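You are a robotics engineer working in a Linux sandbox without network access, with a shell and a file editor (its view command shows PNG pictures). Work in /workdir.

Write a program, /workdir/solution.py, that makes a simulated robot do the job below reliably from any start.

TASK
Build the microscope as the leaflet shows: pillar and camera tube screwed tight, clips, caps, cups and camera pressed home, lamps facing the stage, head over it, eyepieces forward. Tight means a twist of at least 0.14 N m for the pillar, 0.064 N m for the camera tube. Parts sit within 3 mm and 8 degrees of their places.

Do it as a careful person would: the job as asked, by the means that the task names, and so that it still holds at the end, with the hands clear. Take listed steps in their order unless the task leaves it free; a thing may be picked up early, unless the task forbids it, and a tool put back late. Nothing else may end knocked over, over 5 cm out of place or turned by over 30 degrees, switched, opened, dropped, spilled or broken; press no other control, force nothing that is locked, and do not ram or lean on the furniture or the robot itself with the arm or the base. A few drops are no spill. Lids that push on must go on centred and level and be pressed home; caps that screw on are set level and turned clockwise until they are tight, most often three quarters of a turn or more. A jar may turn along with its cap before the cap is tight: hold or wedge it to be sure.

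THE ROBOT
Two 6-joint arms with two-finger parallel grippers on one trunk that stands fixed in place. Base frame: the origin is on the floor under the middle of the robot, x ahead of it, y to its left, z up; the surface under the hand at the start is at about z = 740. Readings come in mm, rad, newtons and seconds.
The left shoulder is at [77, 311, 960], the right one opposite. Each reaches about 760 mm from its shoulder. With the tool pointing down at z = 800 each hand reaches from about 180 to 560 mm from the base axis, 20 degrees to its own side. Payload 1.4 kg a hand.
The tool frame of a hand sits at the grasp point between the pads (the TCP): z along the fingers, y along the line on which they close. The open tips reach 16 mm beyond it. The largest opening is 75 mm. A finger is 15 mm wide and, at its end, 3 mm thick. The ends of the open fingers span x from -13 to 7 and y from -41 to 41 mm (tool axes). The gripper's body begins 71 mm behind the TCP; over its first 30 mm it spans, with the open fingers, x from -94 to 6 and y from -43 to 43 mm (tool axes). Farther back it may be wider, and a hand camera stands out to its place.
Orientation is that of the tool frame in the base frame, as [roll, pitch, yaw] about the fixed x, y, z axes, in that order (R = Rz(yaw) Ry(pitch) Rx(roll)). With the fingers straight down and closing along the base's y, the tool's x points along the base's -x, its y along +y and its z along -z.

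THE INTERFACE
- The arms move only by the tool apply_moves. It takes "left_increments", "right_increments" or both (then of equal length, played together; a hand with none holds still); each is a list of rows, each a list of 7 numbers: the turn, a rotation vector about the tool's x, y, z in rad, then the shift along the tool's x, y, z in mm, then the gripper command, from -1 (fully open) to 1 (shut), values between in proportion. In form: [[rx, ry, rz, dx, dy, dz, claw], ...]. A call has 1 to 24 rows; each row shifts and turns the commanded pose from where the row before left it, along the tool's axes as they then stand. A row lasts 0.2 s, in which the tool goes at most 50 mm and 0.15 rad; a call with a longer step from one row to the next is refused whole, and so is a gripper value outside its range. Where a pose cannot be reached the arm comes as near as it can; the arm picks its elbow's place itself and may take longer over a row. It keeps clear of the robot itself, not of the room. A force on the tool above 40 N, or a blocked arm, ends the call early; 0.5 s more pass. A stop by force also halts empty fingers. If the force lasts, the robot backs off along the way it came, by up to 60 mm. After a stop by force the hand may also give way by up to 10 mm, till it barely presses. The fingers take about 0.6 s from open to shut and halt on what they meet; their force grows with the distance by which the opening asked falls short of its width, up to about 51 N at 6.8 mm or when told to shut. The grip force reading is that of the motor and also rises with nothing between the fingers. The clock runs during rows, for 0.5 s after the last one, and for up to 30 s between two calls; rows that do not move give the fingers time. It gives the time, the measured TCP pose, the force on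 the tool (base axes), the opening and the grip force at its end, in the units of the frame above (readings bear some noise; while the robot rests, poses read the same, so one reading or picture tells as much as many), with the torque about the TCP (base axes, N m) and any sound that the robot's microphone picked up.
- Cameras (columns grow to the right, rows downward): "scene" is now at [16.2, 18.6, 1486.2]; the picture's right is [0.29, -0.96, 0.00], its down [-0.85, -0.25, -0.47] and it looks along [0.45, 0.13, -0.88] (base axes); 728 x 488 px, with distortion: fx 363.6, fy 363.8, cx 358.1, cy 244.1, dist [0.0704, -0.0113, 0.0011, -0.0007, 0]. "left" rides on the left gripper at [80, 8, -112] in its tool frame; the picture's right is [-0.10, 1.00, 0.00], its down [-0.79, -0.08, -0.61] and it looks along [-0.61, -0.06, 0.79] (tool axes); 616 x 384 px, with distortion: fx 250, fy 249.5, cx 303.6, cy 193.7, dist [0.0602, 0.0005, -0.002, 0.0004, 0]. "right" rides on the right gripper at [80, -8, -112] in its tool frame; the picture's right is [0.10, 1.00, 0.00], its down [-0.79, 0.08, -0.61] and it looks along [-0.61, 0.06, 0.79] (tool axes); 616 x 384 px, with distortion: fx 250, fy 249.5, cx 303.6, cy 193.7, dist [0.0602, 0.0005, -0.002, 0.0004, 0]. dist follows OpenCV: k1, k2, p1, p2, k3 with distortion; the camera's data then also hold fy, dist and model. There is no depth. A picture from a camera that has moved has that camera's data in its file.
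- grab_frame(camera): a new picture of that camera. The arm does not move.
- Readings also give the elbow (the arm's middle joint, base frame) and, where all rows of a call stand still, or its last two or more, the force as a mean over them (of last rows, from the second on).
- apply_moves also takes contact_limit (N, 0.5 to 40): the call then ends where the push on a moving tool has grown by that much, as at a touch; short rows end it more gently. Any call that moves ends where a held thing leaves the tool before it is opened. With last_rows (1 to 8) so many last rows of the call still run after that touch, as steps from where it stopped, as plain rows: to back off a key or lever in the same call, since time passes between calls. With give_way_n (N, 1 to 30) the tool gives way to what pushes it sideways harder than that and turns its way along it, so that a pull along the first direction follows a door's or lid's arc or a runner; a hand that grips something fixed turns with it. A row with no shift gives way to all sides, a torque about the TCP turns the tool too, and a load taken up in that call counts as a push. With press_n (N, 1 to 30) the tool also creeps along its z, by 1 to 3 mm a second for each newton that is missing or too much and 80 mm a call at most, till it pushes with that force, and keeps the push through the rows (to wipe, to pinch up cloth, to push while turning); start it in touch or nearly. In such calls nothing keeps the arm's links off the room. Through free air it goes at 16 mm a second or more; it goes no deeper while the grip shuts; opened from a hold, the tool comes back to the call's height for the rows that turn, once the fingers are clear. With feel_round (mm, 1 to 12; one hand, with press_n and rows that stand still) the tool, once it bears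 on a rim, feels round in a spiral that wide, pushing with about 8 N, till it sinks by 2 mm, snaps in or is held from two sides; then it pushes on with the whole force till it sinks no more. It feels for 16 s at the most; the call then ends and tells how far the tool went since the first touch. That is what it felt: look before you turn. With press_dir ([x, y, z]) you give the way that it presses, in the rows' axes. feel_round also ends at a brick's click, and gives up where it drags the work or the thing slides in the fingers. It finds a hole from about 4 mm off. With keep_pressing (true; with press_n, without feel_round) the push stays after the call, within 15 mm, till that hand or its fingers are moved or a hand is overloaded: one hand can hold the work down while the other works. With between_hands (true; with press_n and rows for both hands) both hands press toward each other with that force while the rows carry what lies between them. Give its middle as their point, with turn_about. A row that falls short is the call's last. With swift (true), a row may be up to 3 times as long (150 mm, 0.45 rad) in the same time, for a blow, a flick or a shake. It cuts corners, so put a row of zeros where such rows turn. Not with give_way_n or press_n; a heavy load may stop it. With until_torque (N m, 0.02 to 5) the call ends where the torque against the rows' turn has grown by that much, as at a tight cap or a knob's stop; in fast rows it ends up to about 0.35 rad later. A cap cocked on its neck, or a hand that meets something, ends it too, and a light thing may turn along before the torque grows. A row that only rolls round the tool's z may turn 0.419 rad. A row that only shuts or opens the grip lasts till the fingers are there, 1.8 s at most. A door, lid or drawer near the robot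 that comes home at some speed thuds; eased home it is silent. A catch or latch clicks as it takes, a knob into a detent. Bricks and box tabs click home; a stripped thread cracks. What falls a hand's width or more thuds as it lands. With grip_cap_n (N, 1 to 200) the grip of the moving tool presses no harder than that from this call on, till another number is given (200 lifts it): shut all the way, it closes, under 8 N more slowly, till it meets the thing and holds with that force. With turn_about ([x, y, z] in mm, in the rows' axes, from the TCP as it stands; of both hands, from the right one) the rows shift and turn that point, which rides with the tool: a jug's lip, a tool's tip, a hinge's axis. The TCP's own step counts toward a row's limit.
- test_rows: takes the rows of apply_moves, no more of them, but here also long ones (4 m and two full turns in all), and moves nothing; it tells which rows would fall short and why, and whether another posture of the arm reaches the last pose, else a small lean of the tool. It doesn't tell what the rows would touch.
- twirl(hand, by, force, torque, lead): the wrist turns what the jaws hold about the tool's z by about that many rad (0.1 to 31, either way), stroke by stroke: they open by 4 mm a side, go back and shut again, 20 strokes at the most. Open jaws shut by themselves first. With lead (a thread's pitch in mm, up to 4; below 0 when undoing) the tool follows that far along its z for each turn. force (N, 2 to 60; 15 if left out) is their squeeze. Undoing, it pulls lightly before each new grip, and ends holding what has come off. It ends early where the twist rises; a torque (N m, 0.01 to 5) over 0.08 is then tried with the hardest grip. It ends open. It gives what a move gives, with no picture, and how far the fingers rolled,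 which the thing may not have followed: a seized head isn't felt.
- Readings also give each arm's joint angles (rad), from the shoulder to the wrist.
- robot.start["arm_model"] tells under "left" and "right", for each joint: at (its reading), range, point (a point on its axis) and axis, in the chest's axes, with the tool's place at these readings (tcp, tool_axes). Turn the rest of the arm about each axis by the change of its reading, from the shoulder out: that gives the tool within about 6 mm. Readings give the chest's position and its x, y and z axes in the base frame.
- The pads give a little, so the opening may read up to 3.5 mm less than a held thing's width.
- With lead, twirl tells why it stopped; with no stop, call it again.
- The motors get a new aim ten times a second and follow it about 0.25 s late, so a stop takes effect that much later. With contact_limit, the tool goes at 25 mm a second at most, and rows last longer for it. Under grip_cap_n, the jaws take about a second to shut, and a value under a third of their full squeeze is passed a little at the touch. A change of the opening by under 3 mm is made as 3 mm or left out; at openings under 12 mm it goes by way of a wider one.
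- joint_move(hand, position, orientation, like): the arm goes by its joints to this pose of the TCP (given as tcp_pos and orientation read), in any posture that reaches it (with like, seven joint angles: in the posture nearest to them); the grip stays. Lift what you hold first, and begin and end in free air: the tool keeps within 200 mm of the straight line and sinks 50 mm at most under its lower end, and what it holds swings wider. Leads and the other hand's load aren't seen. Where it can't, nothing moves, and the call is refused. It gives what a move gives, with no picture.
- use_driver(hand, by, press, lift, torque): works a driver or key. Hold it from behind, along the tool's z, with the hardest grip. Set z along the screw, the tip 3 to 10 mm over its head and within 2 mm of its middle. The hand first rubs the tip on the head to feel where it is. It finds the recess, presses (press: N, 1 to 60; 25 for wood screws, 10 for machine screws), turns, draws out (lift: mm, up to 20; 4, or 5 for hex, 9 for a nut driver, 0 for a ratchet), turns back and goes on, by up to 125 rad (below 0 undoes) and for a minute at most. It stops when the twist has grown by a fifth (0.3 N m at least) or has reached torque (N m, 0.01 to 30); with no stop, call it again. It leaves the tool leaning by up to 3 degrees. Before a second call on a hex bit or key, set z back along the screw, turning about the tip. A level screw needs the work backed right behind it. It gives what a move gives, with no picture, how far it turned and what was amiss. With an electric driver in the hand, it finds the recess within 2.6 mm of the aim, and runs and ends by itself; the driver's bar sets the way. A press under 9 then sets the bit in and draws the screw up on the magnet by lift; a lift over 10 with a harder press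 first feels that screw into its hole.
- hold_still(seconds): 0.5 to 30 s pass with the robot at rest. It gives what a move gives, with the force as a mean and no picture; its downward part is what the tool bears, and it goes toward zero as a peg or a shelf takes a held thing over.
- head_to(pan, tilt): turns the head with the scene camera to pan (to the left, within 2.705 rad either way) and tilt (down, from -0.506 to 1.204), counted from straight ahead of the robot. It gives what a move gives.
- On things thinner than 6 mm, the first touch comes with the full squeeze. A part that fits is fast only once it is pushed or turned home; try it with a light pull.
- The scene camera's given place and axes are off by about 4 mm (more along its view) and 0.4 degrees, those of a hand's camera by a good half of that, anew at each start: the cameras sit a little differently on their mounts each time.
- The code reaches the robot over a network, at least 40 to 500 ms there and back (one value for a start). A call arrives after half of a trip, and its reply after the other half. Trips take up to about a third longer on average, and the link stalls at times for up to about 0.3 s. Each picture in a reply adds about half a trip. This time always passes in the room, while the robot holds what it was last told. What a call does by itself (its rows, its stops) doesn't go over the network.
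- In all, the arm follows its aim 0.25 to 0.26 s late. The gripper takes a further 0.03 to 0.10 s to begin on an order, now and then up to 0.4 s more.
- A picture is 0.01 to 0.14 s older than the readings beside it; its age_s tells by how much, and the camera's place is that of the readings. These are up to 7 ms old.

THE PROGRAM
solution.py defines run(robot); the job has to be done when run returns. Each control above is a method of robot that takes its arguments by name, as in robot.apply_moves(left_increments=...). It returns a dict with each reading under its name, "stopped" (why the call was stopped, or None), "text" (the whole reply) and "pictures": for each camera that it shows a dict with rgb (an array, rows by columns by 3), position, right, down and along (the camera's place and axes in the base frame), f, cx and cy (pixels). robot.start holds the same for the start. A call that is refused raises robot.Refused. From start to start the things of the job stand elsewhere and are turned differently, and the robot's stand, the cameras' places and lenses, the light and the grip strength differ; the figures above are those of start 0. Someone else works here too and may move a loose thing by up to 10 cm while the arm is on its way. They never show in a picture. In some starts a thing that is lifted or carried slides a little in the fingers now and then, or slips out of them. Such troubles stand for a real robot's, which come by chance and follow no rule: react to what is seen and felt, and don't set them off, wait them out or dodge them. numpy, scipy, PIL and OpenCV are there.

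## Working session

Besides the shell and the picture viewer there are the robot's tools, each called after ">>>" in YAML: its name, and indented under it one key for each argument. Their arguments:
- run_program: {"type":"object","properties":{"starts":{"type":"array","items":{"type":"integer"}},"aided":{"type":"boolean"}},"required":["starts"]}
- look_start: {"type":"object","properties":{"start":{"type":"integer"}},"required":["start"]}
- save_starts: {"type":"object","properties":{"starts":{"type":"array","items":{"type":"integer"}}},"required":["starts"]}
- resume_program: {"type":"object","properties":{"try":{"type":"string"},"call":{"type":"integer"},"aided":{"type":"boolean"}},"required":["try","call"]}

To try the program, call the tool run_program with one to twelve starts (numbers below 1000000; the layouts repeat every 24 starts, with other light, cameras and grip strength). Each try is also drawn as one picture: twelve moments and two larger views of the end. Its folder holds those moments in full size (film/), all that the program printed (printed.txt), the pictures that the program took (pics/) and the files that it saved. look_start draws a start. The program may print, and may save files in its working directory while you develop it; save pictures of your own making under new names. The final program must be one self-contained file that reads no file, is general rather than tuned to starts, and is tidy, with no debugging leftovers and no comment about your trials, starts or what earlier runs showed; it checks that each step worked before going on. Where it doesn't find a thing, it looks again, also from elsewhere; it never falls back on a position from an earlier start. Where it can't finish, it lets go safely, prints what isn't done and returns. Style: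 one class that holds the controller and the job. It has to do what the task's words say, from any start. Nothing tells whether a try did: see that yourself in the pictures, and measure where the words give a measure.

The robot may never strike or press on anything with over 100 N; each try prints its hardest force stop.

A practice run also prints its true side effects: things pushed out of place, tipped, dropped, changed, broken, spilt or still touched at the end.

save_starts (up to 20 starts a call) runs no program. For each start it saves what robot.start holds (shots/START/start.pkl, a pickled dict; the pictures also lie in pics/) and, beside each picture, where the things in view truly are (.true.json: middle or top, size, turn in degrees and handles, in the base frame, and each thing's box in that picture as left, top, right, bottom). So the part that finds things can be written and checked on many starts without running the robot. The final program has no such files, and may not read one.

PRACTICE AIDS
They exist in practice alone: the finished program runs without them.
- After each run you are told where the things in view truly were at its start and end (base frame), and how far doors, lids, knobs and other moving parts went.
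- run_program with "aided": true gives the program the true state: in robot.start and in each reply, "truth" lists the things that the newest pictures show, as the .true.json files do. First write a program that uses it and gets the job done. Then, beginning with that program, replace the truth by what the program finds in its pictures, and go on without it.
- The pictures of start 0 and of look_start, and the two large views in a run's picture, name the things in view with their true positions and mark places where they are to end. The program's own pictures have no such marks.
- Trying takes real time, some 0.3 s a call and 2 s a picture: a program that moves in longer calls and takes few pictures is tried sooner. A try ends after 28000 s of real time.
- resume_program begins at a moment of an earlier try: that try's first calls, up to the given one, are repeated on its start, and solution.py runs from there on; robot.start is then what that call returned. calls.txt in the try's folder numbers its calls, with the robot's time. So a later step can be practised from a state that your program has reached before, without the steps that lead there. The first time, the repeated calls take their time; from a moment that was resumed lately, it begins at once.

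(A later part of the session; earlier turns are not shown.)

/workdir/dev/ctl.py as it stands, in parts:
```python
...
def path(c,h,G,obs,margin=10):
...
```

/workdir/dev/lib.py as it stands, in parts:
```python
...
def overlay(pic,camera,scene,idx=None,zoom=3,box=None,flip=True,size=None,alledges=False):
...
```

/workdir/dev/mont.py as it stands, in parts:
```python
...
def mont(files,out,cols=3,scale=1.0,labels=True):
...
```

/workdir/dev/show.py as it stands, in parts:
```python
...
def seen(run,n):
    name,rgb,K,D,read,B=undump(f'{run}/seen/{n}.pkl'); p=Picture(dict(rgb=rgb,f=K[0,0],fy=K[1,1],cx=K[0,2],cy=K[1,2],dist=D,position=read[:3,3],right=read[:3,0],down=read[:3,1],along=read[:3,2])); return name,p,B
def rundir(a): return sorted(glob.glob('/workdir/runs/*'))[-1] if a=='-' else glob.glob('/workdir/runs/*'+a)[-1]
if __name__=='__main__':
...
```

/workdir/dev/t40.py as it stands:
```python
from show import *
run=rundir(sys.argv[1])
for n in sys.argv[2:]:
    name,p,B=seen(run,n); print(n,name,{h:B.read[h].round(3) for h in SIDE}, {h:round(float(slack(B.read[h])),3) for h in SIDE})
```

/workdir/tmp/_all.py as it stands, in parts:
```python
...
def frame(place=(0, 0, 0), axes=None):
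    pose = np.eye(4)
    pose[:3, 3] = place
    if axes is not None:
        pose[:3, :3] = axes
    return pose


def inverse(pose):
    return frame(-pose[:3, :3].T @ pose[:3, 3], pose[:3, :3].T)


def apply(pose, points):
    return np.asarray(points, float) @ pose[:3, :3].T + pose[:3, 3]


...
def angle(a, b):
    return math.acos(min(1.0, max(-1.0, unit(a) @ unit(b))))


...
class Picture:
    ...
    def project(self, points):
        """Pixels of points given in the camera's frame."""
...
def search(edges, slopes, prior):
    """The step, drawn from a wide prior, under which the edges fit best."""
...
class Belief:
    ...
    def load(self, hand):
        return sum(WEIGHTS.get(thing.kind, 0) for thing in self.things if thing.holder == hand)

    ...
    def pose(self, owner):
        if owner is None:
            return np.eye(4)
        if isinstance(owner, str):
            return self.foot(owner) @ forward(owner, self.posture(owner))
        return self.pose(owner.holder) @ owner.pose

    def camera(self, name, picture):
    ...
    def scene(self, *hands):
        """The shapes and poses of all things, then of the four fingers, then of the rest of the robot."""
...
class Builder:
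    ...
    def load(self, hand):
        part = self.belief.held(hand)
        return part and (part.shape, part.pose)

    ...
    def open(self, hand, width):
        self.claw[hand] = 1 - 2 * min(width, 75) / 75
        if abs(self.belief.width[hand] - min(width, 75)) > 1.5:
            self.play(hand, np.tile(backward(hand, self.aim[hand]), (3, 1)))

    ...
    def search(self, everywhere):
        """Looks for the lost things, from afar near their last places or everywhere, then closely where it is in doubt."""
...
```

```bash
cd /workdir/dev; cat > brief.py <<'EOF'
"brief.py RUN from to [regex of lines to drop]: log with pecks folded"
import sys,re,glob
run=glob.glob('/workdir/runs/*'+sys.argv[1])[-1]; a,b=int(sys.argv[2]),int(sys.argv[3]); drop=sys.argv[4] if len(sys.argv)>4 else 'review scene|held |SAVED|find |push |lowered|SOUND|stamped|STOP|SEARCH '
out=[];pk=0;last=None
for l in open(run+'/log.txt'):
    w=l.split()
    if not w: continue
    n=w[0] if w[0].isdigit() else (w[1] if len(w)>1 and w[1].isdigit() else None)
    if n is None or not a<=int(n)<=b or re.search(drop,l): continue
    l=re.sub(r'\s+',' ',l.strip()).replace('[ ','[').replace(' ]',']').replace('stopped in ','').replace('; the commanded pose is now the measured one','').replace('the force on the tool passed its limit at','F').replace('(the readings are from after the stop)','')
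    if ' poised ' in l or ' dipped ' in l:
        if 'P' in sys.argv[5:]: print(l[:150]); continue
        pk+=' poised ' in l; continue
    if pk: print('  (%d pecks)'%pk); pk=0
    k=l.split(' ',1)[1]
    if k!=last: print(l[:150])
    last=k
EOF
python brief.py 033_start1 155 429; python brief.py 033_start3 143 429
```

```text
155 confirm plate 0.83 [-0.7 0.5 0.6] tilt 0.54 yaw 0.00 ~[-0.4 -1.8 -1.7] t1/3 y147.0 z763.0
155 == DONE plate
155 plan clip 5.38 ((left 60.00))
160 review left (0.69) ~[-2.2 1.9 -1.8] t89/90 y-153.0 z750.0
162 review left (0.67) ~[-2.2 1.9 -1.8] t89/90 y-153.0 z750.0
169 grasp clip [-0.3 0.7 -0.7|0.0 0.1 -0.2] 9.60 11.00
171 MOVED clip 0.65 0.74 [0.5 -1.4 -0.3|2.5 1.9 -2.4]
171 review left (0.75) ~[-3.2 0.5 -3.6] t87/83 y-60.0 z773.0
175 review left (0.69 0.80) ~[2. 0.5 -0.3] t0/3 y-173.0 z785.0
179 MOVED clip 0.44 0.57 [-3.4 -0.6 7.5|-0.2 0.5 -0.1]
180 MOVED clip 0.41 0.76 [1.5 0.1 -6.7|-0.2 -0.8 -0.6] ~[-2.6 0.6 5.7] t1/3 y-173.0 z780.0
180 watch ((0.66 0.78) (0.78 0.85)) [1.5 -3. 14.5] ~[-0.4 0.6 -0.4] t3/3 y-173.0 z780.0
  (1 pecks)
186 watch ((0.43 0.81) (0.71 0.85)) [-0.2 -1.1 0.3] ~[0.3 0.6 0.2] t3/1 y-172.0 z765.0
195 confirm clip 0.63 [0. -0.2 -0.6] tilt 0.61 yaw -90.83 ~[-0. 0.3 -0.6] t1/0 y-173.0 z765.0
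195 stroke clip left 90.83 90.83 14.55 [0. -0. 9.5]
199 review left (0.40) ~[-0.6 0.2 -0.5] t1/0 y-173.0 z765.0
201 review left (0.37) ~[-0.6 0.2 -0.5] t1/0 y-173.0 z765.0
204 grasp clip [-0.1 -0.8 -0.5|0.3 0.0 -0.2] 9.60 11.00
205 swivel 88.99 88.93 0.03
209 confirm clip 0.57 [-0. 0.4 -0.2] tilt 1.64 yaw 0.47 ~[-1. 0.6 -1.1] t2/0 y-84.0 z766.0
209 == DONE clip
209 plan clip 11.31 ((left 30.06) (left 59.99))
213 review left (0.70) ~[-2.9 1.6 -1.2] t91/90 y-33.0 z745.0
215 review left (0.64) ~[-2.9 1.7 -1.1] t91/90 y-33.0 z745.0
221 TROUBLE something is in the way at the clip
225 plan clip 12.99 ((left 5.58) (left 59.99))
230 review left (0.70) ~[-3.5 2. -1.3] t91/90 y-33.0 z745.0
232 review left (0.71) ~[-3.3 2.3 -1.5] t91/90 y-33.0 z745.0
238 grasp clip [0.0 0.6 -0.3|-0.2 0.2 0.2] 0.00 1.00
240 review left (0.53) ~[-1.8 2.7 -0.3] t91/90 y-41.0 z766.0
245 review left (0.63) ~[-1. -2.9 -1.9] t90/90 y21.0 z767.0
252 down [-0.4 -0.1 -0.8|-0.1 -0.3 0.1]
255 review left (0.71) ~[-1.7 -1.8 -0.3] t89/90 y-32.0 z745.0
255 plan clip 7.17 ((left 59.98))
259 review left (0.75) ~[-1.9 -1.8 -0.4] t90/90 y-32.0 z745.0
261 review left (0.76) ~[-2. -2. -0.4] t90/90 y-32.0 z745.0
272 grasp clip [-0.6 0.1 -2.4|0.1 -0.3 -0.2] 9.30 11.00
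274 review left (0.72) ~[-1.1 -2.6 -1.] t89/90 y150.0 z768.0
278 MOVED clip 0.50 0.59 [-0.3 -1.0 -0.7|0.7 -0.7 -0.2]
278 review left (0.55 0.81) ~[-0.6 -3.1 0.] t6/2 y85.0 z785.0
284 watch ((0.35 0.86) (0.72 0.82)) [-3.9 -0. 13.1] ~[-1.2 -2.6 -0.] t2/8 y86.0 z778.0
  (2 pecks)
319 MOVED clip 0.28 0.46 [0.0 5.1 7.8|6.3 -2.3 4.6]
320 MOVED clip 0.16 0.65 [0.5 -0.2 -7.1|8.7 -1.0 0.4] ~[-0.7 2.2 8.4] t4/6 y87.0 z767.0
320 watch ((0.52 0.83) (0.70 0.80)) [-1.6 0.3 2.4] ~[-0. 0.8 1.2] t6/6 y87.0 z767.0
329 confirm clip 0.66 [0.1 -0.2 -0.2] tilt 1.36 yaw 173.53 ~[0.5 0.5 -0.4] t1/0 y88.0 z765.0
329 stroke clip left -173.53 -130.15 28.81 [0. 0. 9.5]
334 review left (0.44) ~[0.4 -0.8 -0.5] t1/0 y88.0 z765.0
336 review left (0.42) ~[0.4 -0.8 -0.5] t1/0 y88.0 z765.0
353 grasp clip [-0.3 0.7 -0.5|0.9 -0.0 0.1] 9.30 11.00
354 swivel -130.15 -129.94 -0.02
358 confirm clip 0.30 [0.2 -0.2 -0.2] tilt 1.32 yaw 39.40 ~[-4.1 2.3 0.2] t1/0 y-31.0 z765.0
361 confirm clip 0.37 [0.2 -0.2 -0.2] tilt 1.31 yaw 39.39 ~[-4.1 2.3 0.2] t1/0 y-31.0 z765.0
364 confirm clip 0.60 [0.3 -0.2 -0.3] tilt 0.90 yaw 47.52 ~[-2.5 0.6 -0.1] t1/0 y-31.0 z765.0
364 stroke clip left -47.52 -47.52 22.66 [-0. -0. 9.5]
367 review left (0.52) ~[-1.8 0.3 -0.1] t1/0 y-31.0 z765.0
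369 review left (0.57) ~[-1.7 0.4 -0.1] t2/0 y-31.0 z765.0
374 grasp clip [0.0 0.3 0.7|0.1 0.3 -0.2] 9.60 11.00
375 swivel -47.52 -47.47 -0.10
379 confirm clip 0.47 [0.4 0.3 -0.2] tilt 2.12 yaw 16.51 ~[-4.5 5.9 -1.4] t2/0 y-42.0 z766.0
379 stroke clip left -16.51 -16.51 24.51 [-0. -0. 9.5]
383 review left (0.48) ~[-4.5 5.7 -1.3] t2/0 y-42.0 z766.0
385 review left (0.45) ~[-4.5 5.6 -1.2] t2/0 y-42.0 z766.0
388 grasp clip [-0.0 -0.1 -0.6|0.0 -0.0 0.0] 9.60 11.00
389 swivel -17.07 -16.91 -0.05
393 confirm clip 0.28 [0.4 0.4 -0.] tilt 1.78 yaw 0.17 ~[-2.6 7.4 -1.4] t2/0 y-59.0 z766.0
395 MOVED clip 0.28 0.61 [-0.5 -3.9 1.7|1.9 1.6 16.4] ~[-2.6 7.4 -1.4] t2/0 y-59.0 z766.0
395 confirm clip 0.61 [-1.1 -0.5 0.8] tilt 2.27 yaw 16.80
395 stroke clip left -16.80 -16.80 20.64 [-0. -0. 9.5]
398 review left (0.51) ~[-1.6 2.9 -0.9] t3/0 y-59.0 z766.0
400 review left (0.54) ~[-1.5 2.8 -1.2] t5/0 y-59.0 z766.0
405 grasp clip [-0.7 0.6 -0.2|0.1 0.6 -0.3] 9.60 11.00
406 swivel -18.43 -18.05 -0.04
410 confirm clip 0.60 [-1.4 0.3 0.2] tilt 6.05 yaw -11.66 ~[-0.6 -0.9 -0.7] t6/0 y-100.0 z766.0
410 stroke clip right 11.66 11.66 26.82 [0. -0. 9.5]
417 review right (0.66) ~[-0.6 -0.7 -0.3] t3/0 y-100.0 z766.0
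419 review right (0.62) ~[-0.7 -0.6 -0.2] t2/0 y-100.0 z766.0
424 grasp clip [0.4 0.9 0.1|0.1 -0.0 0.1] 9.60 11.00
425 swivel 13.37 13.26 0.02
429 confirm clip 0.59 [0.2 -0.1 0.2] tilt 1.36 yaw 0.99 ~[-0.6 -1. -0.4] t1/0 y-85.0 z766.0
429 == DONE clip
429 plan lamp 5.00 ((left 44.99))
143 confirm plate 0.87 [0. -0.1 0.2] tilt 0.03 yaw 0.00 ~[0.1 0.9 -0.1] t0/0 y84.0 z761.0
143 == DONE plate
143 plan clip 6.13 ((left 60.00))
148 review left (0.72) ~[0.8 4.7 -1.2] t90/90 y96.0 z750.0
150 review left (0.74) ~[0.7 4.7 -1.2] t90/90 y96.0 z750.0
160 grasp clip [-0.6 -0.2 -2.1|-0.4 0.8 -0.1] 9.40 11.00
162 review left (0.63) ~[1.3 4.5 1.1] t90/91 y84.0 z772.0
166 review left (None 0.85) ~[-0.8 0.4 1.4] t0/1 y-173.0 z787.0
170 watch ((0.43 0.80) (None 0.81)) [-1.3 -2.6 12.2] ~[-1. 0.8 1.4] t1/1 y-173.0 z776.0
  (1 pecks)
176 watch ((0.55 0.80) (None 0.74)) [0. 0.2 2.5] ~[-0.5 0.3 1.4] t0/0 y-174.0 z766.0
185 confirm clip 0.78 [0. 0.1 -0.2] tilt 0.48 yaw -75.28 ~[-1.6 0.3 -0.2] t0/0 y-176.0 z765.0
185 stroke clip left 75.28 75.28 15.30 [0. -0. 9.5]
189 review left (0.33) ~[-0.3 0.5 -0.3] t1/0 y-176.0 z765.0
191 review left (0.35) ~[-0.3 0.6 -0.3] t1/0 y-176.0 z765.0
194 grasp clip [0.1 -1.0 0.1|0.4 -0.2 0.1] 9.40 11.00
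195 swivel 75.28 75.04 0.02
199 confirm clip 0.54 [0. 0.6 -0.] tilt 0.85 yaw -6.20 ~[-0.6 0.4 -1.1] t1/0 y-101.0 z766.0
199 stroke clip left 6.20 6.20 0.84 [-0. -0. 9.5]
203 review left (0.65) ~[-0.7 0.6 -1.1] t1/0 y-101.0 z766.0
205 review left (0.63) ~[-0.7 0.6 -1.2] t1/0 y-101.0 z766.0
209 grasp clip [-0.5 0.5 -0.4|0.5 0.8 -0.1] 9.40 11.00
210 swivel 6.32 6.23 0.04
214 confirm clip 0.56 [-0.1 0.4 -0.1] tilt 1.40 yaw -0.51 ~[-0.1 1.1 -1.2] t1/0 y-95.0 z766.0
214 == DONE clip
214 plan clip 9.15 ((right 1.92) (right 60.00))
222 review right (0.33) ~[-2.2 2.2 -1.1] t93/90 y143.0 z745.0
231 grasp clip [-0.5 -0.2 -0.8|-0.2 -0.2 0.0] 9.40 11.00
233 review right (0.51) ~[-3.2 2.8 -1.3] t93/90 y110.0 z766.0
236 review right (0.56) ~[-4.4 0.4 -2.4] t90/87 y-61.0 z768.0
239 down [-1.9 -3.0 -0.2|-0.5 0.6 0.0]
242 review right (0.52) ~[-2.9 0. -0.4] t89/90 y-148.0 z745.0
242 plan clip 4.92 ((right 59.99))
246 review right (0.59) ~[-2.3 -0.1 -0.4] t91/90 y-148.0 z745.0
248 review right (0.62) ~[-2. 0. -0.4] t92/90 y-148.0 z745.0
259 grasp clip [-0.6 0.2 -1.7|-0.2 0.2 -0.1] 9.40 11.00
261 MOVED clip 0.57 0.70 [1.4 -2.2 -1.3|-2.5 -1.1 -0.0]
261 review right (0.70) ~[-3.3 -0.7 -3.] t94/90 y31.0 z770.0
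266 review right (0.72) ~[-3.1 -0.5 -0.9] t90/85 y-175.0 z769.0
271 down [-3.5 -0.4 0.2|-0.3 1.0 0.2]
274 review right (0.70) ~[-3.2 -1. -0.4] t89/90 y62.0 z745.0
274 plan clip 4.85 ((right 59.99))
277 review right (0.63) ~[-3.1 -1. -0.5] t89/90 y62.0 z745.0
279 review right (0.69) ~[-3.2 -1.1 -0.6] t88/90 y62.0 z745.0
286 grasp clip [-3.7 -0.1 -3.0|-0.3 0.2 -0.2] 9.40 11.00
288 MOVED clip 0.10 0.61 [-7.9 4.1 -0.4|-1.7 -2.2 -0.7]
288 review right (0.71) ~[-2.8 -1. -1.9] t87/90 y70.0 z769.0
292 review right (None 0.81) ~[0.7 0.2 0.4] t0/3 y-156.0 z786.0
297 MOVED clip 0.56 0.67 [-0.9 -0.2 -0.4|0.7 -1.3 -0.0] ~[-0.6 -0.7 -0.5] t1/3 y-156.0 z778.0
297 watch ((0.70 0.79) (0.61 0.80)) [2.5 -5.3 13.3] ~[-2.6 -1.1 0.1] t7/3 y-156.0 z778.0
  (3 pecks)
337 watch ((0.69 0.81) (None 0.75)) [-1.1 3.4 12.5] ~[-0.6 0. -0.5] t0/2 y-155.0 z778.0
  (3 pecks)
378 watch ((0.63 0.80) (None 0.83)) [1.2 -0.2 1.8] ~[-0.1 0.2 -0.2] t1/1 y-155.0 z767.0
388 confirm clip 0.61 [0.4 0.1 1.] tilt 1.63 yaw -62.12 ~[-0.2 0.3 -0.1] t2/0 y-155.0 z766.0
388 stamp left 0.00
394 review left (0.55) ~[-0.4 0. 0.] t1/0 y-155.0 z766.0
408 confirm clip 0.71 [-0.1 -0.2 -0.1] tilt 0.94 yaw -59.07 ~[-0.6 1.4 -0.3] t1/0 y-153.0 z765.0
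408 stroke clip left 59.07 59.07 15.94 [-0. -0. 9.5]
413 review left (0.60) ~[-0.6 1.1 -0.] t1/0 y-153.0 z765.0
415 review left (0.61) ~[-0.5 1. -0.] t0/0 y-153.0 z765.0
421 grasp clip [-0.7 0.4 -0.1|-0.0 0.4 0.1] 9.40 11.00
422 swivel 58.48 58.02 -0.04
426 confirm clip 0.35 [0.1 -0. -0.] tilt 0.17 yaw -0.47 ~[-0.8 -0.2 0.9] t0/0 y-97.0 z764.0
429 confirm clip 0.54 [0.1 0. -0.] tilt 0.48 yaw -0.06 ~[-0.8 -0.4 0.9] t0/0 y-97.0 z764.0
429 == DONE clip
429 plan lamp 7.15 ((left 8.20) (left 60.01))
```

```bash
cd /workdir/dev; awk '$1>=144 && $1<=153' ../runs/033_start0/joints.txt | cut -c1-140;  awk '$1>=214 && $1<=221' ../runs/033_start1/joints.txt | cut -c1-140; python - <<'EOF'
from show import *
ims=[]
for run,n in (('033_start0',145),('033_start0',163),('033_start1',215),('033_start16',207),('033_start18',205),('033_start4',260),('033_start17',575),('033_start8',446)):
    r=rundir(run); ns=sorted(int(os.path.basename(f)[:-4]) for f in glob.glob(r+'/seen/*.pkl')); n=max(k for k in ns if k<=n+3)
    name,p,B=seen(r,n); C=B.camera(name,p)[0]
    t=min(B.of('clip'),key=lambda t:np.linalg.norm(B.pose(t)[:3,3]-B.pose(name)[:3,3]))
    T=B.pose(name); print(run,n,name,'tilt',round(angle(T[:3,2],-Z)/DEG),'tool in clip',(inverse(B.pose(t))@T@frame(28*Z))[:3].round(1).tolist(),B.width[name])
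    m=apply(inverse(C)@B.pose(t),t.shape.middle); u=p.project(m); rr=55*p.lens[0,0]/m[2]
    ims.append(overlay(p,C,B.scene(),range(len(B.things)+4),zoom=300/2/rr,box=(u[0]-rr,u[1]-rr,u[0]+rr,u[1]+rr)))
mont(ims,'/workdir/tmp/m.png',4)
EOF
```

```text
144 l lag [ 3. 17.  3. -4.  6.  5.] fr [ 4. 14.  8.  6.  6.  7.] tcp [419.6 404.3 772.9] w 24.8 f [ 1.4 -0.2  1.3]
146 l lag [  1.  20.   1. -17.   8.   3.] fr [ 4. 14.  8.  6.  6.  7.] tcp [418.7 403.9 766.4] w 24.8 f [1.  0.3 2.6]
147 l lag [  0.   9.  13. -39.  10.   1.] fr [ 4. 14.  8.  6.  6.  7.] tcp [418.7 403.9 766.4] w 24.8 f [-1.2  0.2  3.9]
148 l lag [  1.   4.  18. -56.  11.   0.] fr [ 4. 14.  8.  6.  6.  7.] tcp [419.  404.2 766.3] w 24.8 f [4.3 1.2 2.8]
149 l lag [  2.   8.  14. -63.  14.   0.] fr [ 4. 14.  8.  6.  6.  7.] tcp [418.8 404.7 766.1] w 24.8 f [-0.6  0.2  5. ]
150 l lag [ -2.  13.   8. -74.  17.  -2.] fr [ 4. 14.  8.  6.  6.  7.] tcp [419.1 403.9 766.2] w 24.8 f [-1.2  0.9  5.2]
151 l lag [ -0.  30.   2. -94.  19.  -6.] fr [ 4. 14.  8.  6.  6.  7.] tcp [419.6 404.  766.1] w 24.8 f [-3.5  0.5  6.5]
152 l lag [  -0.   44.    0. -112.   19.   -3.] fr [ 4. 14.  8.  6.  6.  7.] tcp [419.6 403.7 765.6] w 24.8 f [-2.6 -1.9 10.5]
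153 l lag [  -3.   54.    8. -136.    5.   -7.] fr [ 4. 14.  8.  6.  6.  7.] tcp [420.4 404.8 765.4] w 24.8 f [-5.8 -0.3 13.5]
214 l lag [  7.  11.  -3. -18.  13.  14.] fr [ 4. 14.  9.  8.  7.  7.] tcp [472.  415.2 770.6] w 24.5 f [-3.2 -1.4  1.3]
216 l lag [  4.  11.  -1. -14.  10.  10.] fr [ 4. 14.  9.  8.  7.  7.] tcp [474.8 420.5 763.6] w 24.5 f [ 0.  -0.7  0.5]
217 l lag [  3.  20.   1. -15.   3.   7.] fr [ 4. 14.  9.  8.  7.  7.] tcp [477.2 422.6 762.6] w 24.5 f [-6.4 -0.7  4.3]
218 l lag [-1. 27.  0. -5.  3.  1.] fr [ 4. 14.  9.  8.  7.  7.] tcp [478.9 424.1 762.1] w 24.5 f [-1.5 -1.6  1. ]
219 l lag [ 1. 30.  6.  6.  3. -2.] fr [ 4. 14.  9.  8.  7.  7.] tcp [478.9 424.  761.6] w 24.5 f [-2.   0.   4.7]
220 l lag [-2. 32.  7.  6. 11. -2.] fr [ 4. 14.  9.  8.  7.  7.] tcp [478.8 423.4 761.3] w 24.5 f [-3.6 -1.2  5.6]
221 l lag [ -0.  21.  23. -14.  14.  -0.] fr [ 4. 14.  9.  8.  7.  7.] tcp [479.9 423.6 762.2] w 24.5 f [ 0.8 -0.4  6.9]
033_start0 145 left tilt 3 tool in clip [[0.0, -0.0, -1.0, -0.3], [-0.0, -1.0, 0.0, -0.7], [-1.0, 0.0, -0.0, 9.7]] 24.8
033_start0 163 left tilt 38 tool in clip [[-0.6, 0.0, -0.8, 1.7], [0.0, -1.0, -0.0, -0.9], [-0.8, -0.0, 0.6, 12.4]] 24.8
033_start1 215 left tilt 31 tool in clip [[-0.5, 0.0, -0.9, 1.3], [-0.0, 1.0, 0.0, 0.2], [0.9, 0.0, -0.5, 8.6]] 24.5
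033_start16 209 right tilt 49 tool in clip [[0.7, 0.0, 0.7, -17.9], [-0.7, 0.3, 0.7, -35.8], [-0.2, -0.9, 0.3, -4.8]] 36.2
033_start18 203 left tilt 6 tool in clip [[0.3, 0.5, -0.8, -1.6], [0.7, -0.6, -0.2, 0.5], [-0.6, -0.5, -0.6, 9.7]] 45.3
033_start4 262 left tilt 29 tool in clip [[-0.5, -0.0, -0.9, 31.0], [0.0, 1.0, -0.1, -10.6], [0.9, -0.0, -0.5, 9.6]] 24.3
033_start17 574 left tilt 4 tool in clip [[0.0, 0.0, -1.0, -0.9], [-0.0, -1.0, -0.0, 0.9], [-1.0, 0.0, -0.0, 8.9]] 25.2
033_start8 448 right tilt 29 tool in clip [[0.5, 0.0, -0.9, -2.8], [0.0, -1.0, -0.0, -0.8], [-0.9, -0.0, -0.5, 14.3]] 24.1
```

View /workdir/tmp/m.png

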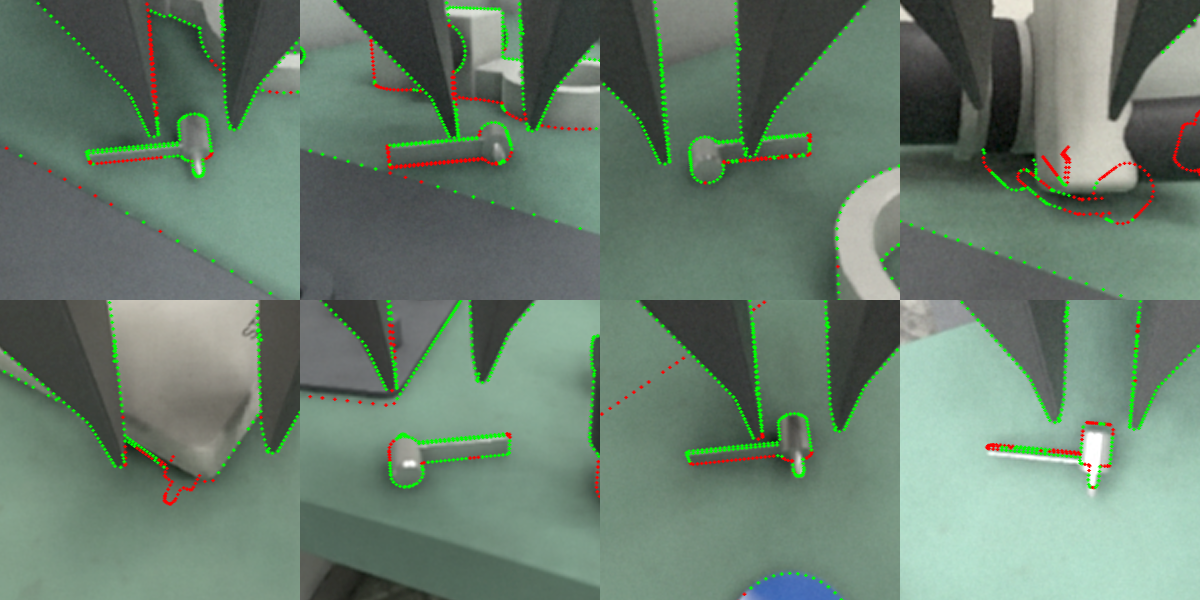

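```bash
cd /workdir/dev; python - <<'EOF'
import pickle
T=pickle.load(open('../runs/033_start3/truth.pkl','rb'))
for n in (148,429):
    for t in T[n]:
        if 'clip' in t['name']: print(n,t)
EOF
python - <<'EOF'
from show import *
ims=[]
for run,n in (('033_start0',145),('033_start0',163),('033_start0',207),('033_start1',215),('033_start4',262),('033_start17',574),('033_start3',279),('033_start3',248)):
    r=rundir(run); name,p,B=seen(r,n); C=B.camera(name,p)[0]
    t=min(B.of('clip'),key=lambda t:np.linalg.norm(B.pose(t)[:3,3]-B.pose(name)[:3,3]))
    m=apply(inverse(C)@B.pose(t),t.shape.middle); u=p.project(m); rr=30*p.lens[0,0]/m[2]
    im=overlay(p,C,B.scene(),[],zoom=380/2/rr,box=(u[0]-rr,u[1]-rr,u[0]+rr,u[1]+rr)); z=380/2/rr
    for c in [(x,y,zz) for x in(-4.2,4.2) for y in(-38.8,-8) for zz in (2.2,3.2)]+[(0,0,-8),(0,0,0),(0,0,14.5)]:
        v=p.project(apply(inverse(C)@B.pose(t),np.array(c,float))); v=(np.array([u[0]+rr,u[1]+rr])-v)*z; cv2.circle(im,(int(v[0]),int(v[1])),2,(0,0,255),-1)
    ims.append(im)
mont(ims,'/workdir/tmp/m.png',4)
EOF
```

```text
148 {'name': 'stage clip', 'centre': [301.0, 441.0, 750.0], 'size': [11.0, 44.0, 23.0], 'yaw': 96.0, 'tilt': 90, 'foot_top_z': [743.0, 756.0]}
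148 {'name': 'stage clip', 'centre': [209.0, 43.0, 745.0], 'size': [11.0, 44.0, 23.0], 'yaw': 143.0, 'tilt': 90, 'foot_top_z': [738.0, 751.0]}
429 {'name': 'stage clip', 'centre': [443.0, 65.0, 766.0], 'size': [11.0, 44.0, 23.0], 'yaw': -95.0, 'tilt': 0, 'foot_top_z': [754.0, 777.0]}
429 {'name': 'stage clip', 'centre': [439.0, 22.0, 764.0], 'size': [11.0, 44.0, 23.0], 'yaw': -97.0, 'tilt': 0, 'foot_top_z': [753.0, 776.0]}
```

View /workdir/tmp/m.png

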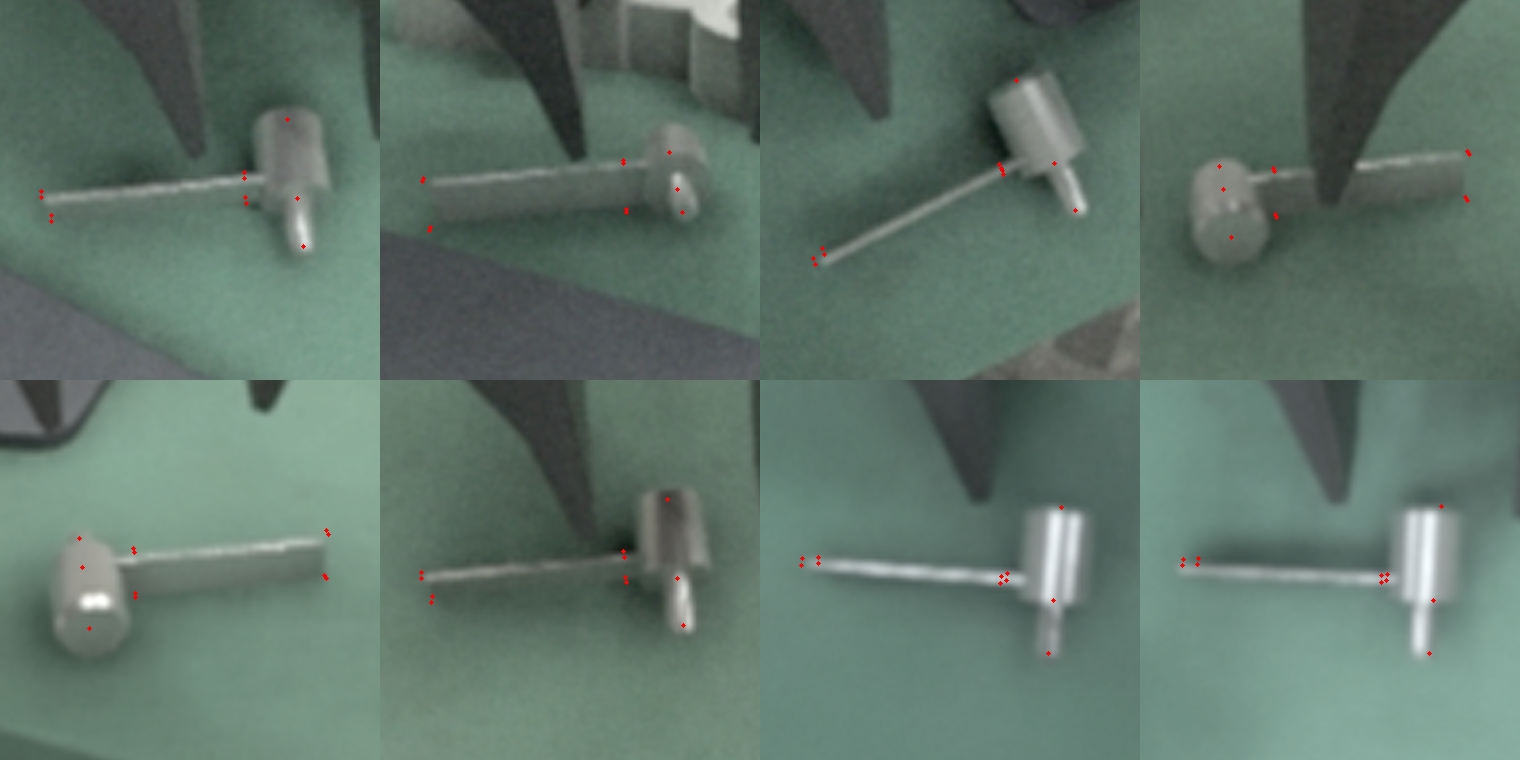

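```bash
cd /workdir/dev; python brief.py 033_start1 1026 1352 'review scene|held |SAVED|find |push |lowered|stamped|STOP|SEARCH |review'; python - <<'EOF'
import pickle
T=pickle.load(open('../runs/033_start1/truth.pkl','rb')); last=None
for n in sorted(T):
    d={t['name']:(t['centre'],t['yaw'],t['tilt']) for t in T[n]}
    k=[d.get(x) for x in('microscope base','focus arm','microscope head')]
    if None in k: continue
    if k!=last and n<1400: print(n,k)
    last=k
EOF
```

```text
1026 confirm sleeve 0.85 [-0.1 0.1 0.2] tilt 0.09 yaw -0.00 ~[-0.9 0.2 0.2] t0/0 y-177.0 z805.0
1026 == DONE sleeve
1026 plan arm 1.28 ((left 52.50))
1031 MOVED arm 0.46 0.73 [0.8 3.0 0.4|-0.0 -0.3 3.6]
1037 grasp arm [1.6 0.3 0.6|-0.1 -0.2 -0.0] 42.50 44.40
1046 watch ((0.75 0.82) (0.61 None)) [-2.4 -4.5 88.8] ~[0. 0.8 1.2] t1/1 y-86.0 z951.0
  (1 pecks)
1057 watch ((0.78 0.83) (0.68 None)) [-0.6 -0.2 69.8] ~[-0.1 0.5 0.9] t1/1 y-85.0 z931.0
1066 confirm arm 0.70 [-0. 0. 0.7] tilt 0.65 yaw 0.30 ~[-0.6 -0.5 1.2] t1/1 y-85.0 z862.0
1066 == DONE arm
1066 plan cap 1.40 ((left 45.05))
1079 grasp cap [0.5 0.3 0.3|0.4 -0.0 0.3] 24.50 26.00
1088 watch ((0.77 None) (None None)) [-2. -2. 10.5] ~[-0.4 0.3 1.] t1/2 y-130.0 z938.0
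  (1 pecks)
1102 watch ((0.86 None) (None None)) [0.7 1.1 2.2] ~[-0.2 1. 0.7] t0/1 y-130.0 z930.0
SOUND 1107 heard: snap snap
1111 confirm cap None [0. 0. 0.] tilt 0.00 yaw 0.00 ~[0.1 0.2 -0.2] t0/0 y-130.0 z929.0
1114 confirm cap None [0. -0. 0.] tilt 0.00 yaw 0.00 ~[0.1 0.2 -0.2] t0/0 y-130.0 z929.0
1116 confirm cap 0.80 [0.3 -0.1 0.4] tilt 0.49 yaw 0.00 ~[-0. -0.3 0.2] t0/0 y-130.0 z929.0
1116 == DONE cap
1116 plan head 0.81 ((right 37.87))
1129 grasp head [-0.0 0.1 -1.3|-0.1 0.4 0.2] 55.80 56.00
1138 watch ((0.58 0.52) (0.55 0.57)) [7.6 -8.4 33.4] ~[-0.3 -0.9 0.2] t1/1 y-87.0 z919.0
  (1 pecks)
1151 watch ((0.63 0.58) (0.56 0.78)) [1.6 -0.6 13.5] ~[-0.2 -0.2 1.1] t1/0 y-87.0 z898.0
1159 confirm head 0.68 [-0. 0.1 -0.3] tilt 0.34 yaw -0.23 ~[-0.8 -0.1 -0.2] t1/1 y-87.0 z884.0
1159 == DONE head
1159 plan tube 1.10 ((right 68.25))
1169 grasp tube [0.1 -0.2 -0.6|0.1 -0.2 0.4] 29.10 30.00
1178 watch ((0.71 0.61) (0.80 0.76)) [2.2 0.4 9.7] ~[-1. -0. 1.6] t1/2 y-94.0 z945.0
  (1 pecks)
1196 watch ((0.63 0.68) (0.80 0.76)) [-0.6 0.3 4.] ~[-0.3 -0.2 0.9] t1/1 y-95.0 z940.0
1201 confirm tube 0.81 [0. 0.2 3.4] tilt 0.64 yaw -0.00 ~[-0.2 0.4 0.] t1/1 y-95.0 z940.0
1201 stroke tube left -200.00 -133.33 38.43 [-0. -0. 17.]
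1215 grasp tube [0.1 -0.2 -0.6|0.1 -0.2 -0.2] 29.40 30.00
1221 dragged (0.59 0.59 0.36 0.38 0.21 0.21 0.18 0.18 0.24 0.20 0.28 0.21 0.12 0.15 0.16) 0.17 ~[0.4 0.1 -0.4] t1/1 y-87.0 z884.0
1221 twist (0.09 0.04) 0.37 ((us arm 862.00 -86.00) (e head 884.00 -87.00) (pillar 849.00 -86.00) (a tube 939.00 133.00))
1230 dragged (0.61 0.59 0.38 0.39 0.20 0.25 0.21 0.19 0.24 0.23 0.29 0.20 0.12 0.15 0.16) 0.35 ~[0.4 -0.2 -0.1] t2/1 y-87.0 z884.0
1230 twist (0.08 0.06) 0.74 ((us arm 862.00 -86.00) (e head 884.00 -87.00) (pillar 849.00 -86.00) (a tube 939.00 1.00))
1239 dragged (0.61 0.62 0.40 0.40 0.29 0.23 0.18 0.19 0.26 0.23 0.30 0.24 0.10 0.16 0.17) 0.50 ~[0.4 -0.6 0.1] t2/1 y-86.0 z884.0
1239 twist (0.10 0.03) 1.11 ((us arm 862.00 -85.00) (e head 884.00 -86.00) (pillar 849.00 -86.00) (a tube 938.00 -132.00))
1247 dragged (0.60 0.61 0.44 0.40 0.25 0.26 0.16 0.18 0.23 0.19 0.26 0.25 0.10 0.13 0.13) 0.62 ~[0.4 -0.9 0.3] t2/1 y-85.0 z884.0
1247 twist (0.07 0.05) 1.48 ((us arm 862.00 -85.00) (e head 884.00 -85.00) (pillar 849.00 -86.00) (a tube 938.00 95.00))
1256 dragged (0.62 0.62 0.40 0.35 0.37 0.28 0.16 0.17 0.21 0.20 0.24 0.21 0.11 0.11 0.13) 0.04 ~[0.3 -0.1 0.2] t2/1 y-85.0 z884.0
1256 twist (0.03 0.05) 1.85 ((us arm 862.00 -85.00) (e head 884.00 -85.00) (pillar 849.00 -86.00) (a tube 938.00 -37.00))
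1268 dragged (0.62 0.62 0.40 0.38 0.29 0.26 0.19 0.19 0.22 0.23 0.28 0.21 0.13 0.12 0.12) 0.39 ~[0.3 0.2 0.5] t2/1 y-85.0 z884.0
1268 twist (0.08 0.00) 2.22 ((us arm 862.00 -85.00) (e head 884.00 -85.00) (pillar 849.00 -86.00) (a tube 937.00 -171.00))
1277 dragged (0.60 0.60 0.43 0.40 0.26 0.23 0.22 0.19 0.24 0.21 0.25 0.24 0.09 0.10 0.15) 0.11 ~[-0.6 -0.2 0.6] t2/1 y-84.0 z884.0
1277 twist (0.06 0.03) 2.59 ((us arm 862.00 -85.00) (e head 884.00 -84.00) (pillar 849.00 -85.00) (a tube 937.00 58.00))
1286 dragged (0.64 0.64 0.63 0.39 0.17 0.20 0.21 0.24 0.23 0.16 0.14 0.11 0.17) 0.70 ~[-0.7 1. 0.9] t1/1 y-83.0 z884.0
1286 twist (0.03 0.07) 2.90 ((us arm 862.00 -84.00) (e head 884.00 -83.00) (pillar 849.00 -85.00) (a tube 937.00 -52.00))
1296 dragged (0.78) -1.98 ~[-0.9 0.6 0.8] t2/1 y-86.0 z884.0
1296 twist (0.01 0.12) 3.04 ((us arm 862.00 -85.00) (e head 884.00 -86.00) (pillar 849.00 -85.00) (a tube 937.00 -93.00))
1305 dragged (0.11 0.09 0.27 0.70 0.66 0.69 0.38) -33.35 ~[-0.7 0.2 0.6] t2/1 y-121.0 z884.0
1305 twist (0.14 0.14) 3.18 ((us arm 862.00 -86.00) (e head 884.00 -121.00) (pillar 849.00 -85.00) (a tube 937.00 -128.00))
1307 confirm tube 0.72 [0.2 0.1 0.2] tilt 0.38 yaw -0.00 ~[-0.2 0.7 -0.1] t1/1 y-128.0 z937.0
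1307 == DONE tube
1307 stroke head left 33.75 33.75 16.55 [0. -4. 46.]
1316 grasp head [-0.1 0.1 1.1|-0.1 0.2 0.0] 55.80 56.00
1317 swivel 33.75 33.08 0.17
1321 confirm head 0.70 [-1.4 0.4 0.8] tilt 1.10 yaw -1.10 ~[-0.3 0.9 0.7] t2/1 y-88.0 z884.0
1321 == DONE head
1321 stroke arm left 0.97 0.97 23.26 [-0. -0. 34.]
1327 TROUBLE something is in the way at the arm
1330 == DONE arm
1330 plan camera 0.95 ((right 46.51))
1340 grasp camera [0.7 -0.5 0.0|0.1 0.2 0.1] 37.50 38.00
1349 watch ((0.80 0.05) (0.79 0.13)) [1.8 -3.1 7.1] ~[14.8 -16.2 0.9] t1/4 y-179.0 z976.0
1349 TROUBLE the tube is not seen where it was
3 [([477.0, 32.0, 760.0], -85.0, 0), ([528.0, 301.0, 763.0], -126.0, 0), ([501.0, -168.0, 811.0], -90.0, 0)]
805 [([477.0, 32.0, 760.0], -85.0, 0), ([528.0, 301.0, 763.0], -126.0, 0), ([500.0, -168.0, 811.0], -90.0, 0)]
825 [([477.0, 32.0, 760.0], -86.0, 0), ([528.0, 301.0, 763.0], -126.0, 0), ([500.0, -168.0, 811.0], -90.0, 0)]
1030 [([477.0, 32.0, 760.0], -86.0, 0), ([529.0, 303.0, 763.0], -123.0, 0), ([500.0, -168.0, 811.0], -90.0, 0)]
1039 [([477.0, 32.0, 760.0], -86.0, 0), ([524.0, 306.0, 778.0], -125.0, 2), ([500.0, -168.0, 811.0], -90.0, 0)]
1041 [([477.0, 32.0, 760.0], -86.0, 0), ([487.0, 37.0, 954.0], -86.0, 3), ([500.0, -168.0, 811.0], -90.0, 0)]
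1045 [([477.0, 32.0, 760.0], -86.0, 0), ([489.0, 34.0, 951.0], -86.0, 1), ([500.0, -168.0, 811.0], -90.0, 0)]
1056 [([477.0, 32.0, 760.0], -86.0, 0), ([493.0, 33.0, 931.0], -85.0, 1), ([500.0, -168.0, 811.0], -90.0, 0)]
1066 [([477.0, 32.0, 760.0], -86.0, 0), ([494.0, 33.0, 862.0], -85.0, 1), ([500.0, -168.0, 811.0], -90.0, 0)]
1069 [([477.0, 32.0, 760.0], -86.0, 0), ([494.0, 35.0, 862.0], -87.0, 1), ([500.0, -168.0, 811.0], -90.0, 0)]
1111 [([477.0, 32.0, 760.0], -86.0, 0), ([494.0, 34.0, 862.0], -87.0, 1), ([500.0, -168.0, 811.0], -90.0, 0)]
1131 [([477.0, 32.0, 760.0], -86.0, 0), ([494.0, 34.0, 862.0], -87.0, 1), ([484.0, -172.0, 839.0], -89.0, 4)]
1133 [([477.0, 32.0, 760.0], -86.0, 0), ([494.0, 35.0, 862.0], -87.0, 1), ([421.0, 21.0, 919.0], -86.0, 3)]
1137 [([477.0, 32.0, 760.0], -86.0, 0), ([494.0, 35.0, 862.0], -87.0, 1), ([422.0, 23.0, 919.0], -87.0, 1)]
1150 [([477.0, 32.0, 760.0], -86.0, 0), ([494.0, 34.0, 862.0], -86.0, 1), ([428.0, 30.0, 898.0], -87.0, 0)]
1151 [([477.0, 32.0, 760.0], -86.0, 0), ([494.0, 34.0, 862.0], -86.0, 1), ([428.0, 29.0, 898.0], -87.0, 0)]
1159 [([477.0, 32.0, 760.0], -86.0, 0), ([494.0, 34.0, 862.0], -86.0, 1), ([429.0, 29.0, 884.0], -87.0, 1)]
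1195 [([477.0, 32.0, 760.0], -86.0, 0), ([494.0, 34.0, 862.0], -86.0, 1), ([428.0, 30.0, 884.0], -88.0, 1)]
1196 [([477.0, 32.0, 760.0], -86.0, 0), ([494.0, 34.0, 862.0], -86.0, 1), ([428.0, 29.0, 884.0], -88.0, 1)]
1201 [([477.0, 32.0, 760.0], -86.0, 0), ([494.0, 34.0, 862.0], -86.0, 1), ([428.0, 30.0, 884.0], -88.0, 1)]
1221 [([477.0, 32.0, 760.0], -86.0, 0), ([494.0, 34.0, 862.0], -86.0, 1), ([428.0, 29.0, 884.0], -87.0, 1)]
1239 [([477.0, 32.0, 760.0], -86.0, 0), ([494.0, 33.0, 862.0], -85.0, 1), ([428.0, 28.0, 884.0], -86.0, 1)]
1247 [([477.0, 32.0, 760.0], -86.0, 0), ([494.0, 33.0, 862.0], -85.0, 1), ([428.0, 28.0, 884.0], -85.0, 1)]
1256 [([477.0, 32.0, 760.0], -86.0, 0), ([494.0, 33.0, 862.0], -85.0, 1), ([428.0, 27.0, 884.0], -85.0, 1)]
1277 [([477.0, 32.0, 760.0], -86.0, 0), ([494.0, 32.0, 862.0], -85.0, 1), ([429.0, 26.0, 884.0], -84.0, 1)]
1286 [([477.0, 32.0, 760.0], -86.0, 0), ([494.0, 32.0, 862.0], -84.0, 1), ([429.0, 25.0, 884.0], -83.0, 1)]
1296 [([477.0, 32.0, 760.0], -86.0, 0), ([494.0, 32.0, 862.0], -85.0, 1), ([429.0, 27.0, 884.0], -86.0, 1)]
1305 [([477.0, 32.0, 760.0], -86.0, 0), ([494.0, 34.0, 862.0], -86.0, 1), ([431.0, 41.0, 884.0], -121.0, 1)]
1310 [([477.0, 32.0, 760.0], -86.0, 0), ([494.0, 34.0, 862.0], -86.0, 1), ([430.0, 41.0, 884.0], -121.0, 1)]
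1321 [([477.0, 32.0, 760.0], -86.0, 0), ([494.0, 34.0, 862.0], -86.0, 1), ([428.0, 30.0, 884.0], -88.0, 1)]
1324 [([492.0, 18.0, 760.0], -77.0, 0), ([508.0, 47.0, 862.0], -102.0, 1), ([448.0, 59.0, 893.0], -102.0, 5)]
1327 [([492.0, 18.0, 760.0], -77.0, 0), ([508.0, 48.0, 862.0], -102.0, 1), ([447.0, 61.0, 889.0], -103.0, 4)]
1334 [([492.0, 18.0, 760.0], -77.0, 0), ([508.0, 50.0, 862.0], -104.0, 1), ([444.0, 67.0, 884.0], -108.0, 1)]
```

```bash
cd /workdir/dev; awk '$1>=1316 && $1<=1329' ../runs/033_start1/joints.txt | cut -c1-140; sed -n '1317,1328p' ../runs/033_start1/calls.txt | tr '\n' ';'; python t40.py 033_start1 1310 1321 1324; S=500 C=2 python show.py 033_start1 1321 1324
```

```text
1316 l lag [ 4. 15. -3. -2.  5.  6.] fr [ 4. 15. 10.  7.  6.  7.] tcp [435.7  40.  899.7] w 55.8 f [-1.4 -0.1  0.7]
1317 l lag [  0.  22. -15.  17.  -8. -23.] fr [ 4. 15. 10.  7.  6.  7.] tcp [436.4  37.4 899.9] w 55.8 f [-2.2  0.7  1.8]
1318 l lag [ 0.  2.  2. -0.  0. -4.] fr [ 4. 15. 10.  7.  6.  7.] tcp [436.9  37.2 900.7] w 55.8 f [ 1.5 -1.3  2.1]
1319 l lag [ -1.   2. -11.  15.   0.  -4.] fr [ 4. 15. 10.  7.  6.  7.] tcp [436.9  36.8 897.5] w 66.0 f [ 3.1 -2.3  0.6]
1320 l lag [ -7. -13. -30.  22.  -3.  -8.] fr [ 4. 15. 10.  7.  6.  7.] tcp [427.   39.8 926. ] w 66.0 f [-0.1  1.  -1.9]
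1322 l lag [  16.   62.  -16. -323.  -57.   51.] fr [ 4. 16.  9.  6.  6.  7.] tcp [456.2  61.4 932.2] w 55.8 f [-13.    3.9  10.7]
1323 l lag [  16.   62.  -16. -323.  -57.   43.] fr [ 4. 16.  9.  6.  6.  7.] tcp [456.2  61.7 932.2] w 55.8 f [-12.6   4.8  10.5]
1326 l lag [  30.   82.    4. -382.  -76.   23.] fr [ 4. 16.  9.  6.  6.  7.] tcp [456.7  64.5 927.2] w 55.8 f [-10.5   1.7  17.7]
1328 l lag [-11.  10. -16. 119.  25.  14.] fr [ 4. 16.  9.  7.  6.  7.] tcp [483.4  61.8 939.8] w 56.7 f [-0.9  1.6 -3. ]
1329 l lag [-2.  0.  3. -6. -6.  9.] fr [ 4.  5.  9. 11.  6.  7.] tcp [ 303.9  297.8 1408.4] w 56.7 f [-0.5 -1.9  2.5]
1317 2419.8 s apply_moves;1318 2420.9 s apply_moves;1319 2422.3 s apply_moves;1320 2424.6 s apply_moves;1321 2424.7 s grab_frame;1322 2428.7 s apply_moves;1323 2429.9 s apply_moves;1324 2430.1 s grab_frame;1325 2430.4 s grab_frame;1326 2435.0 s apply_moves;1327 2435.1 s grab_frame;1328 2437.8 s apply_moves;1310 scene {'left': array([-0.61,  0.57,  1.25,  0.98,  0.01, -0.09]), 'right': array([-0.01, -0.71,  1.59,  0.32,  0.01, -0.01])} {'left': 0.368, 'right': 0.505}
1321 left {'left': array([-0.63,  0.6 ,  1.24,  1.01, -0.13, -0.65]), 'right': array([-0.01, -0.71,  1.59,  0.32,  0.01, -0.01])} {'left': 0.362, 'right': 0.505}
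1324 scene {'left': array([-0.53,  0.87,  0.74,  1.35, -0.01, -0.33]), 'right': array([-0.01, -0.71,  1.59,  0.32,  0.01, -0.01])} {'left': 0.166, 'right': 0.505}
```

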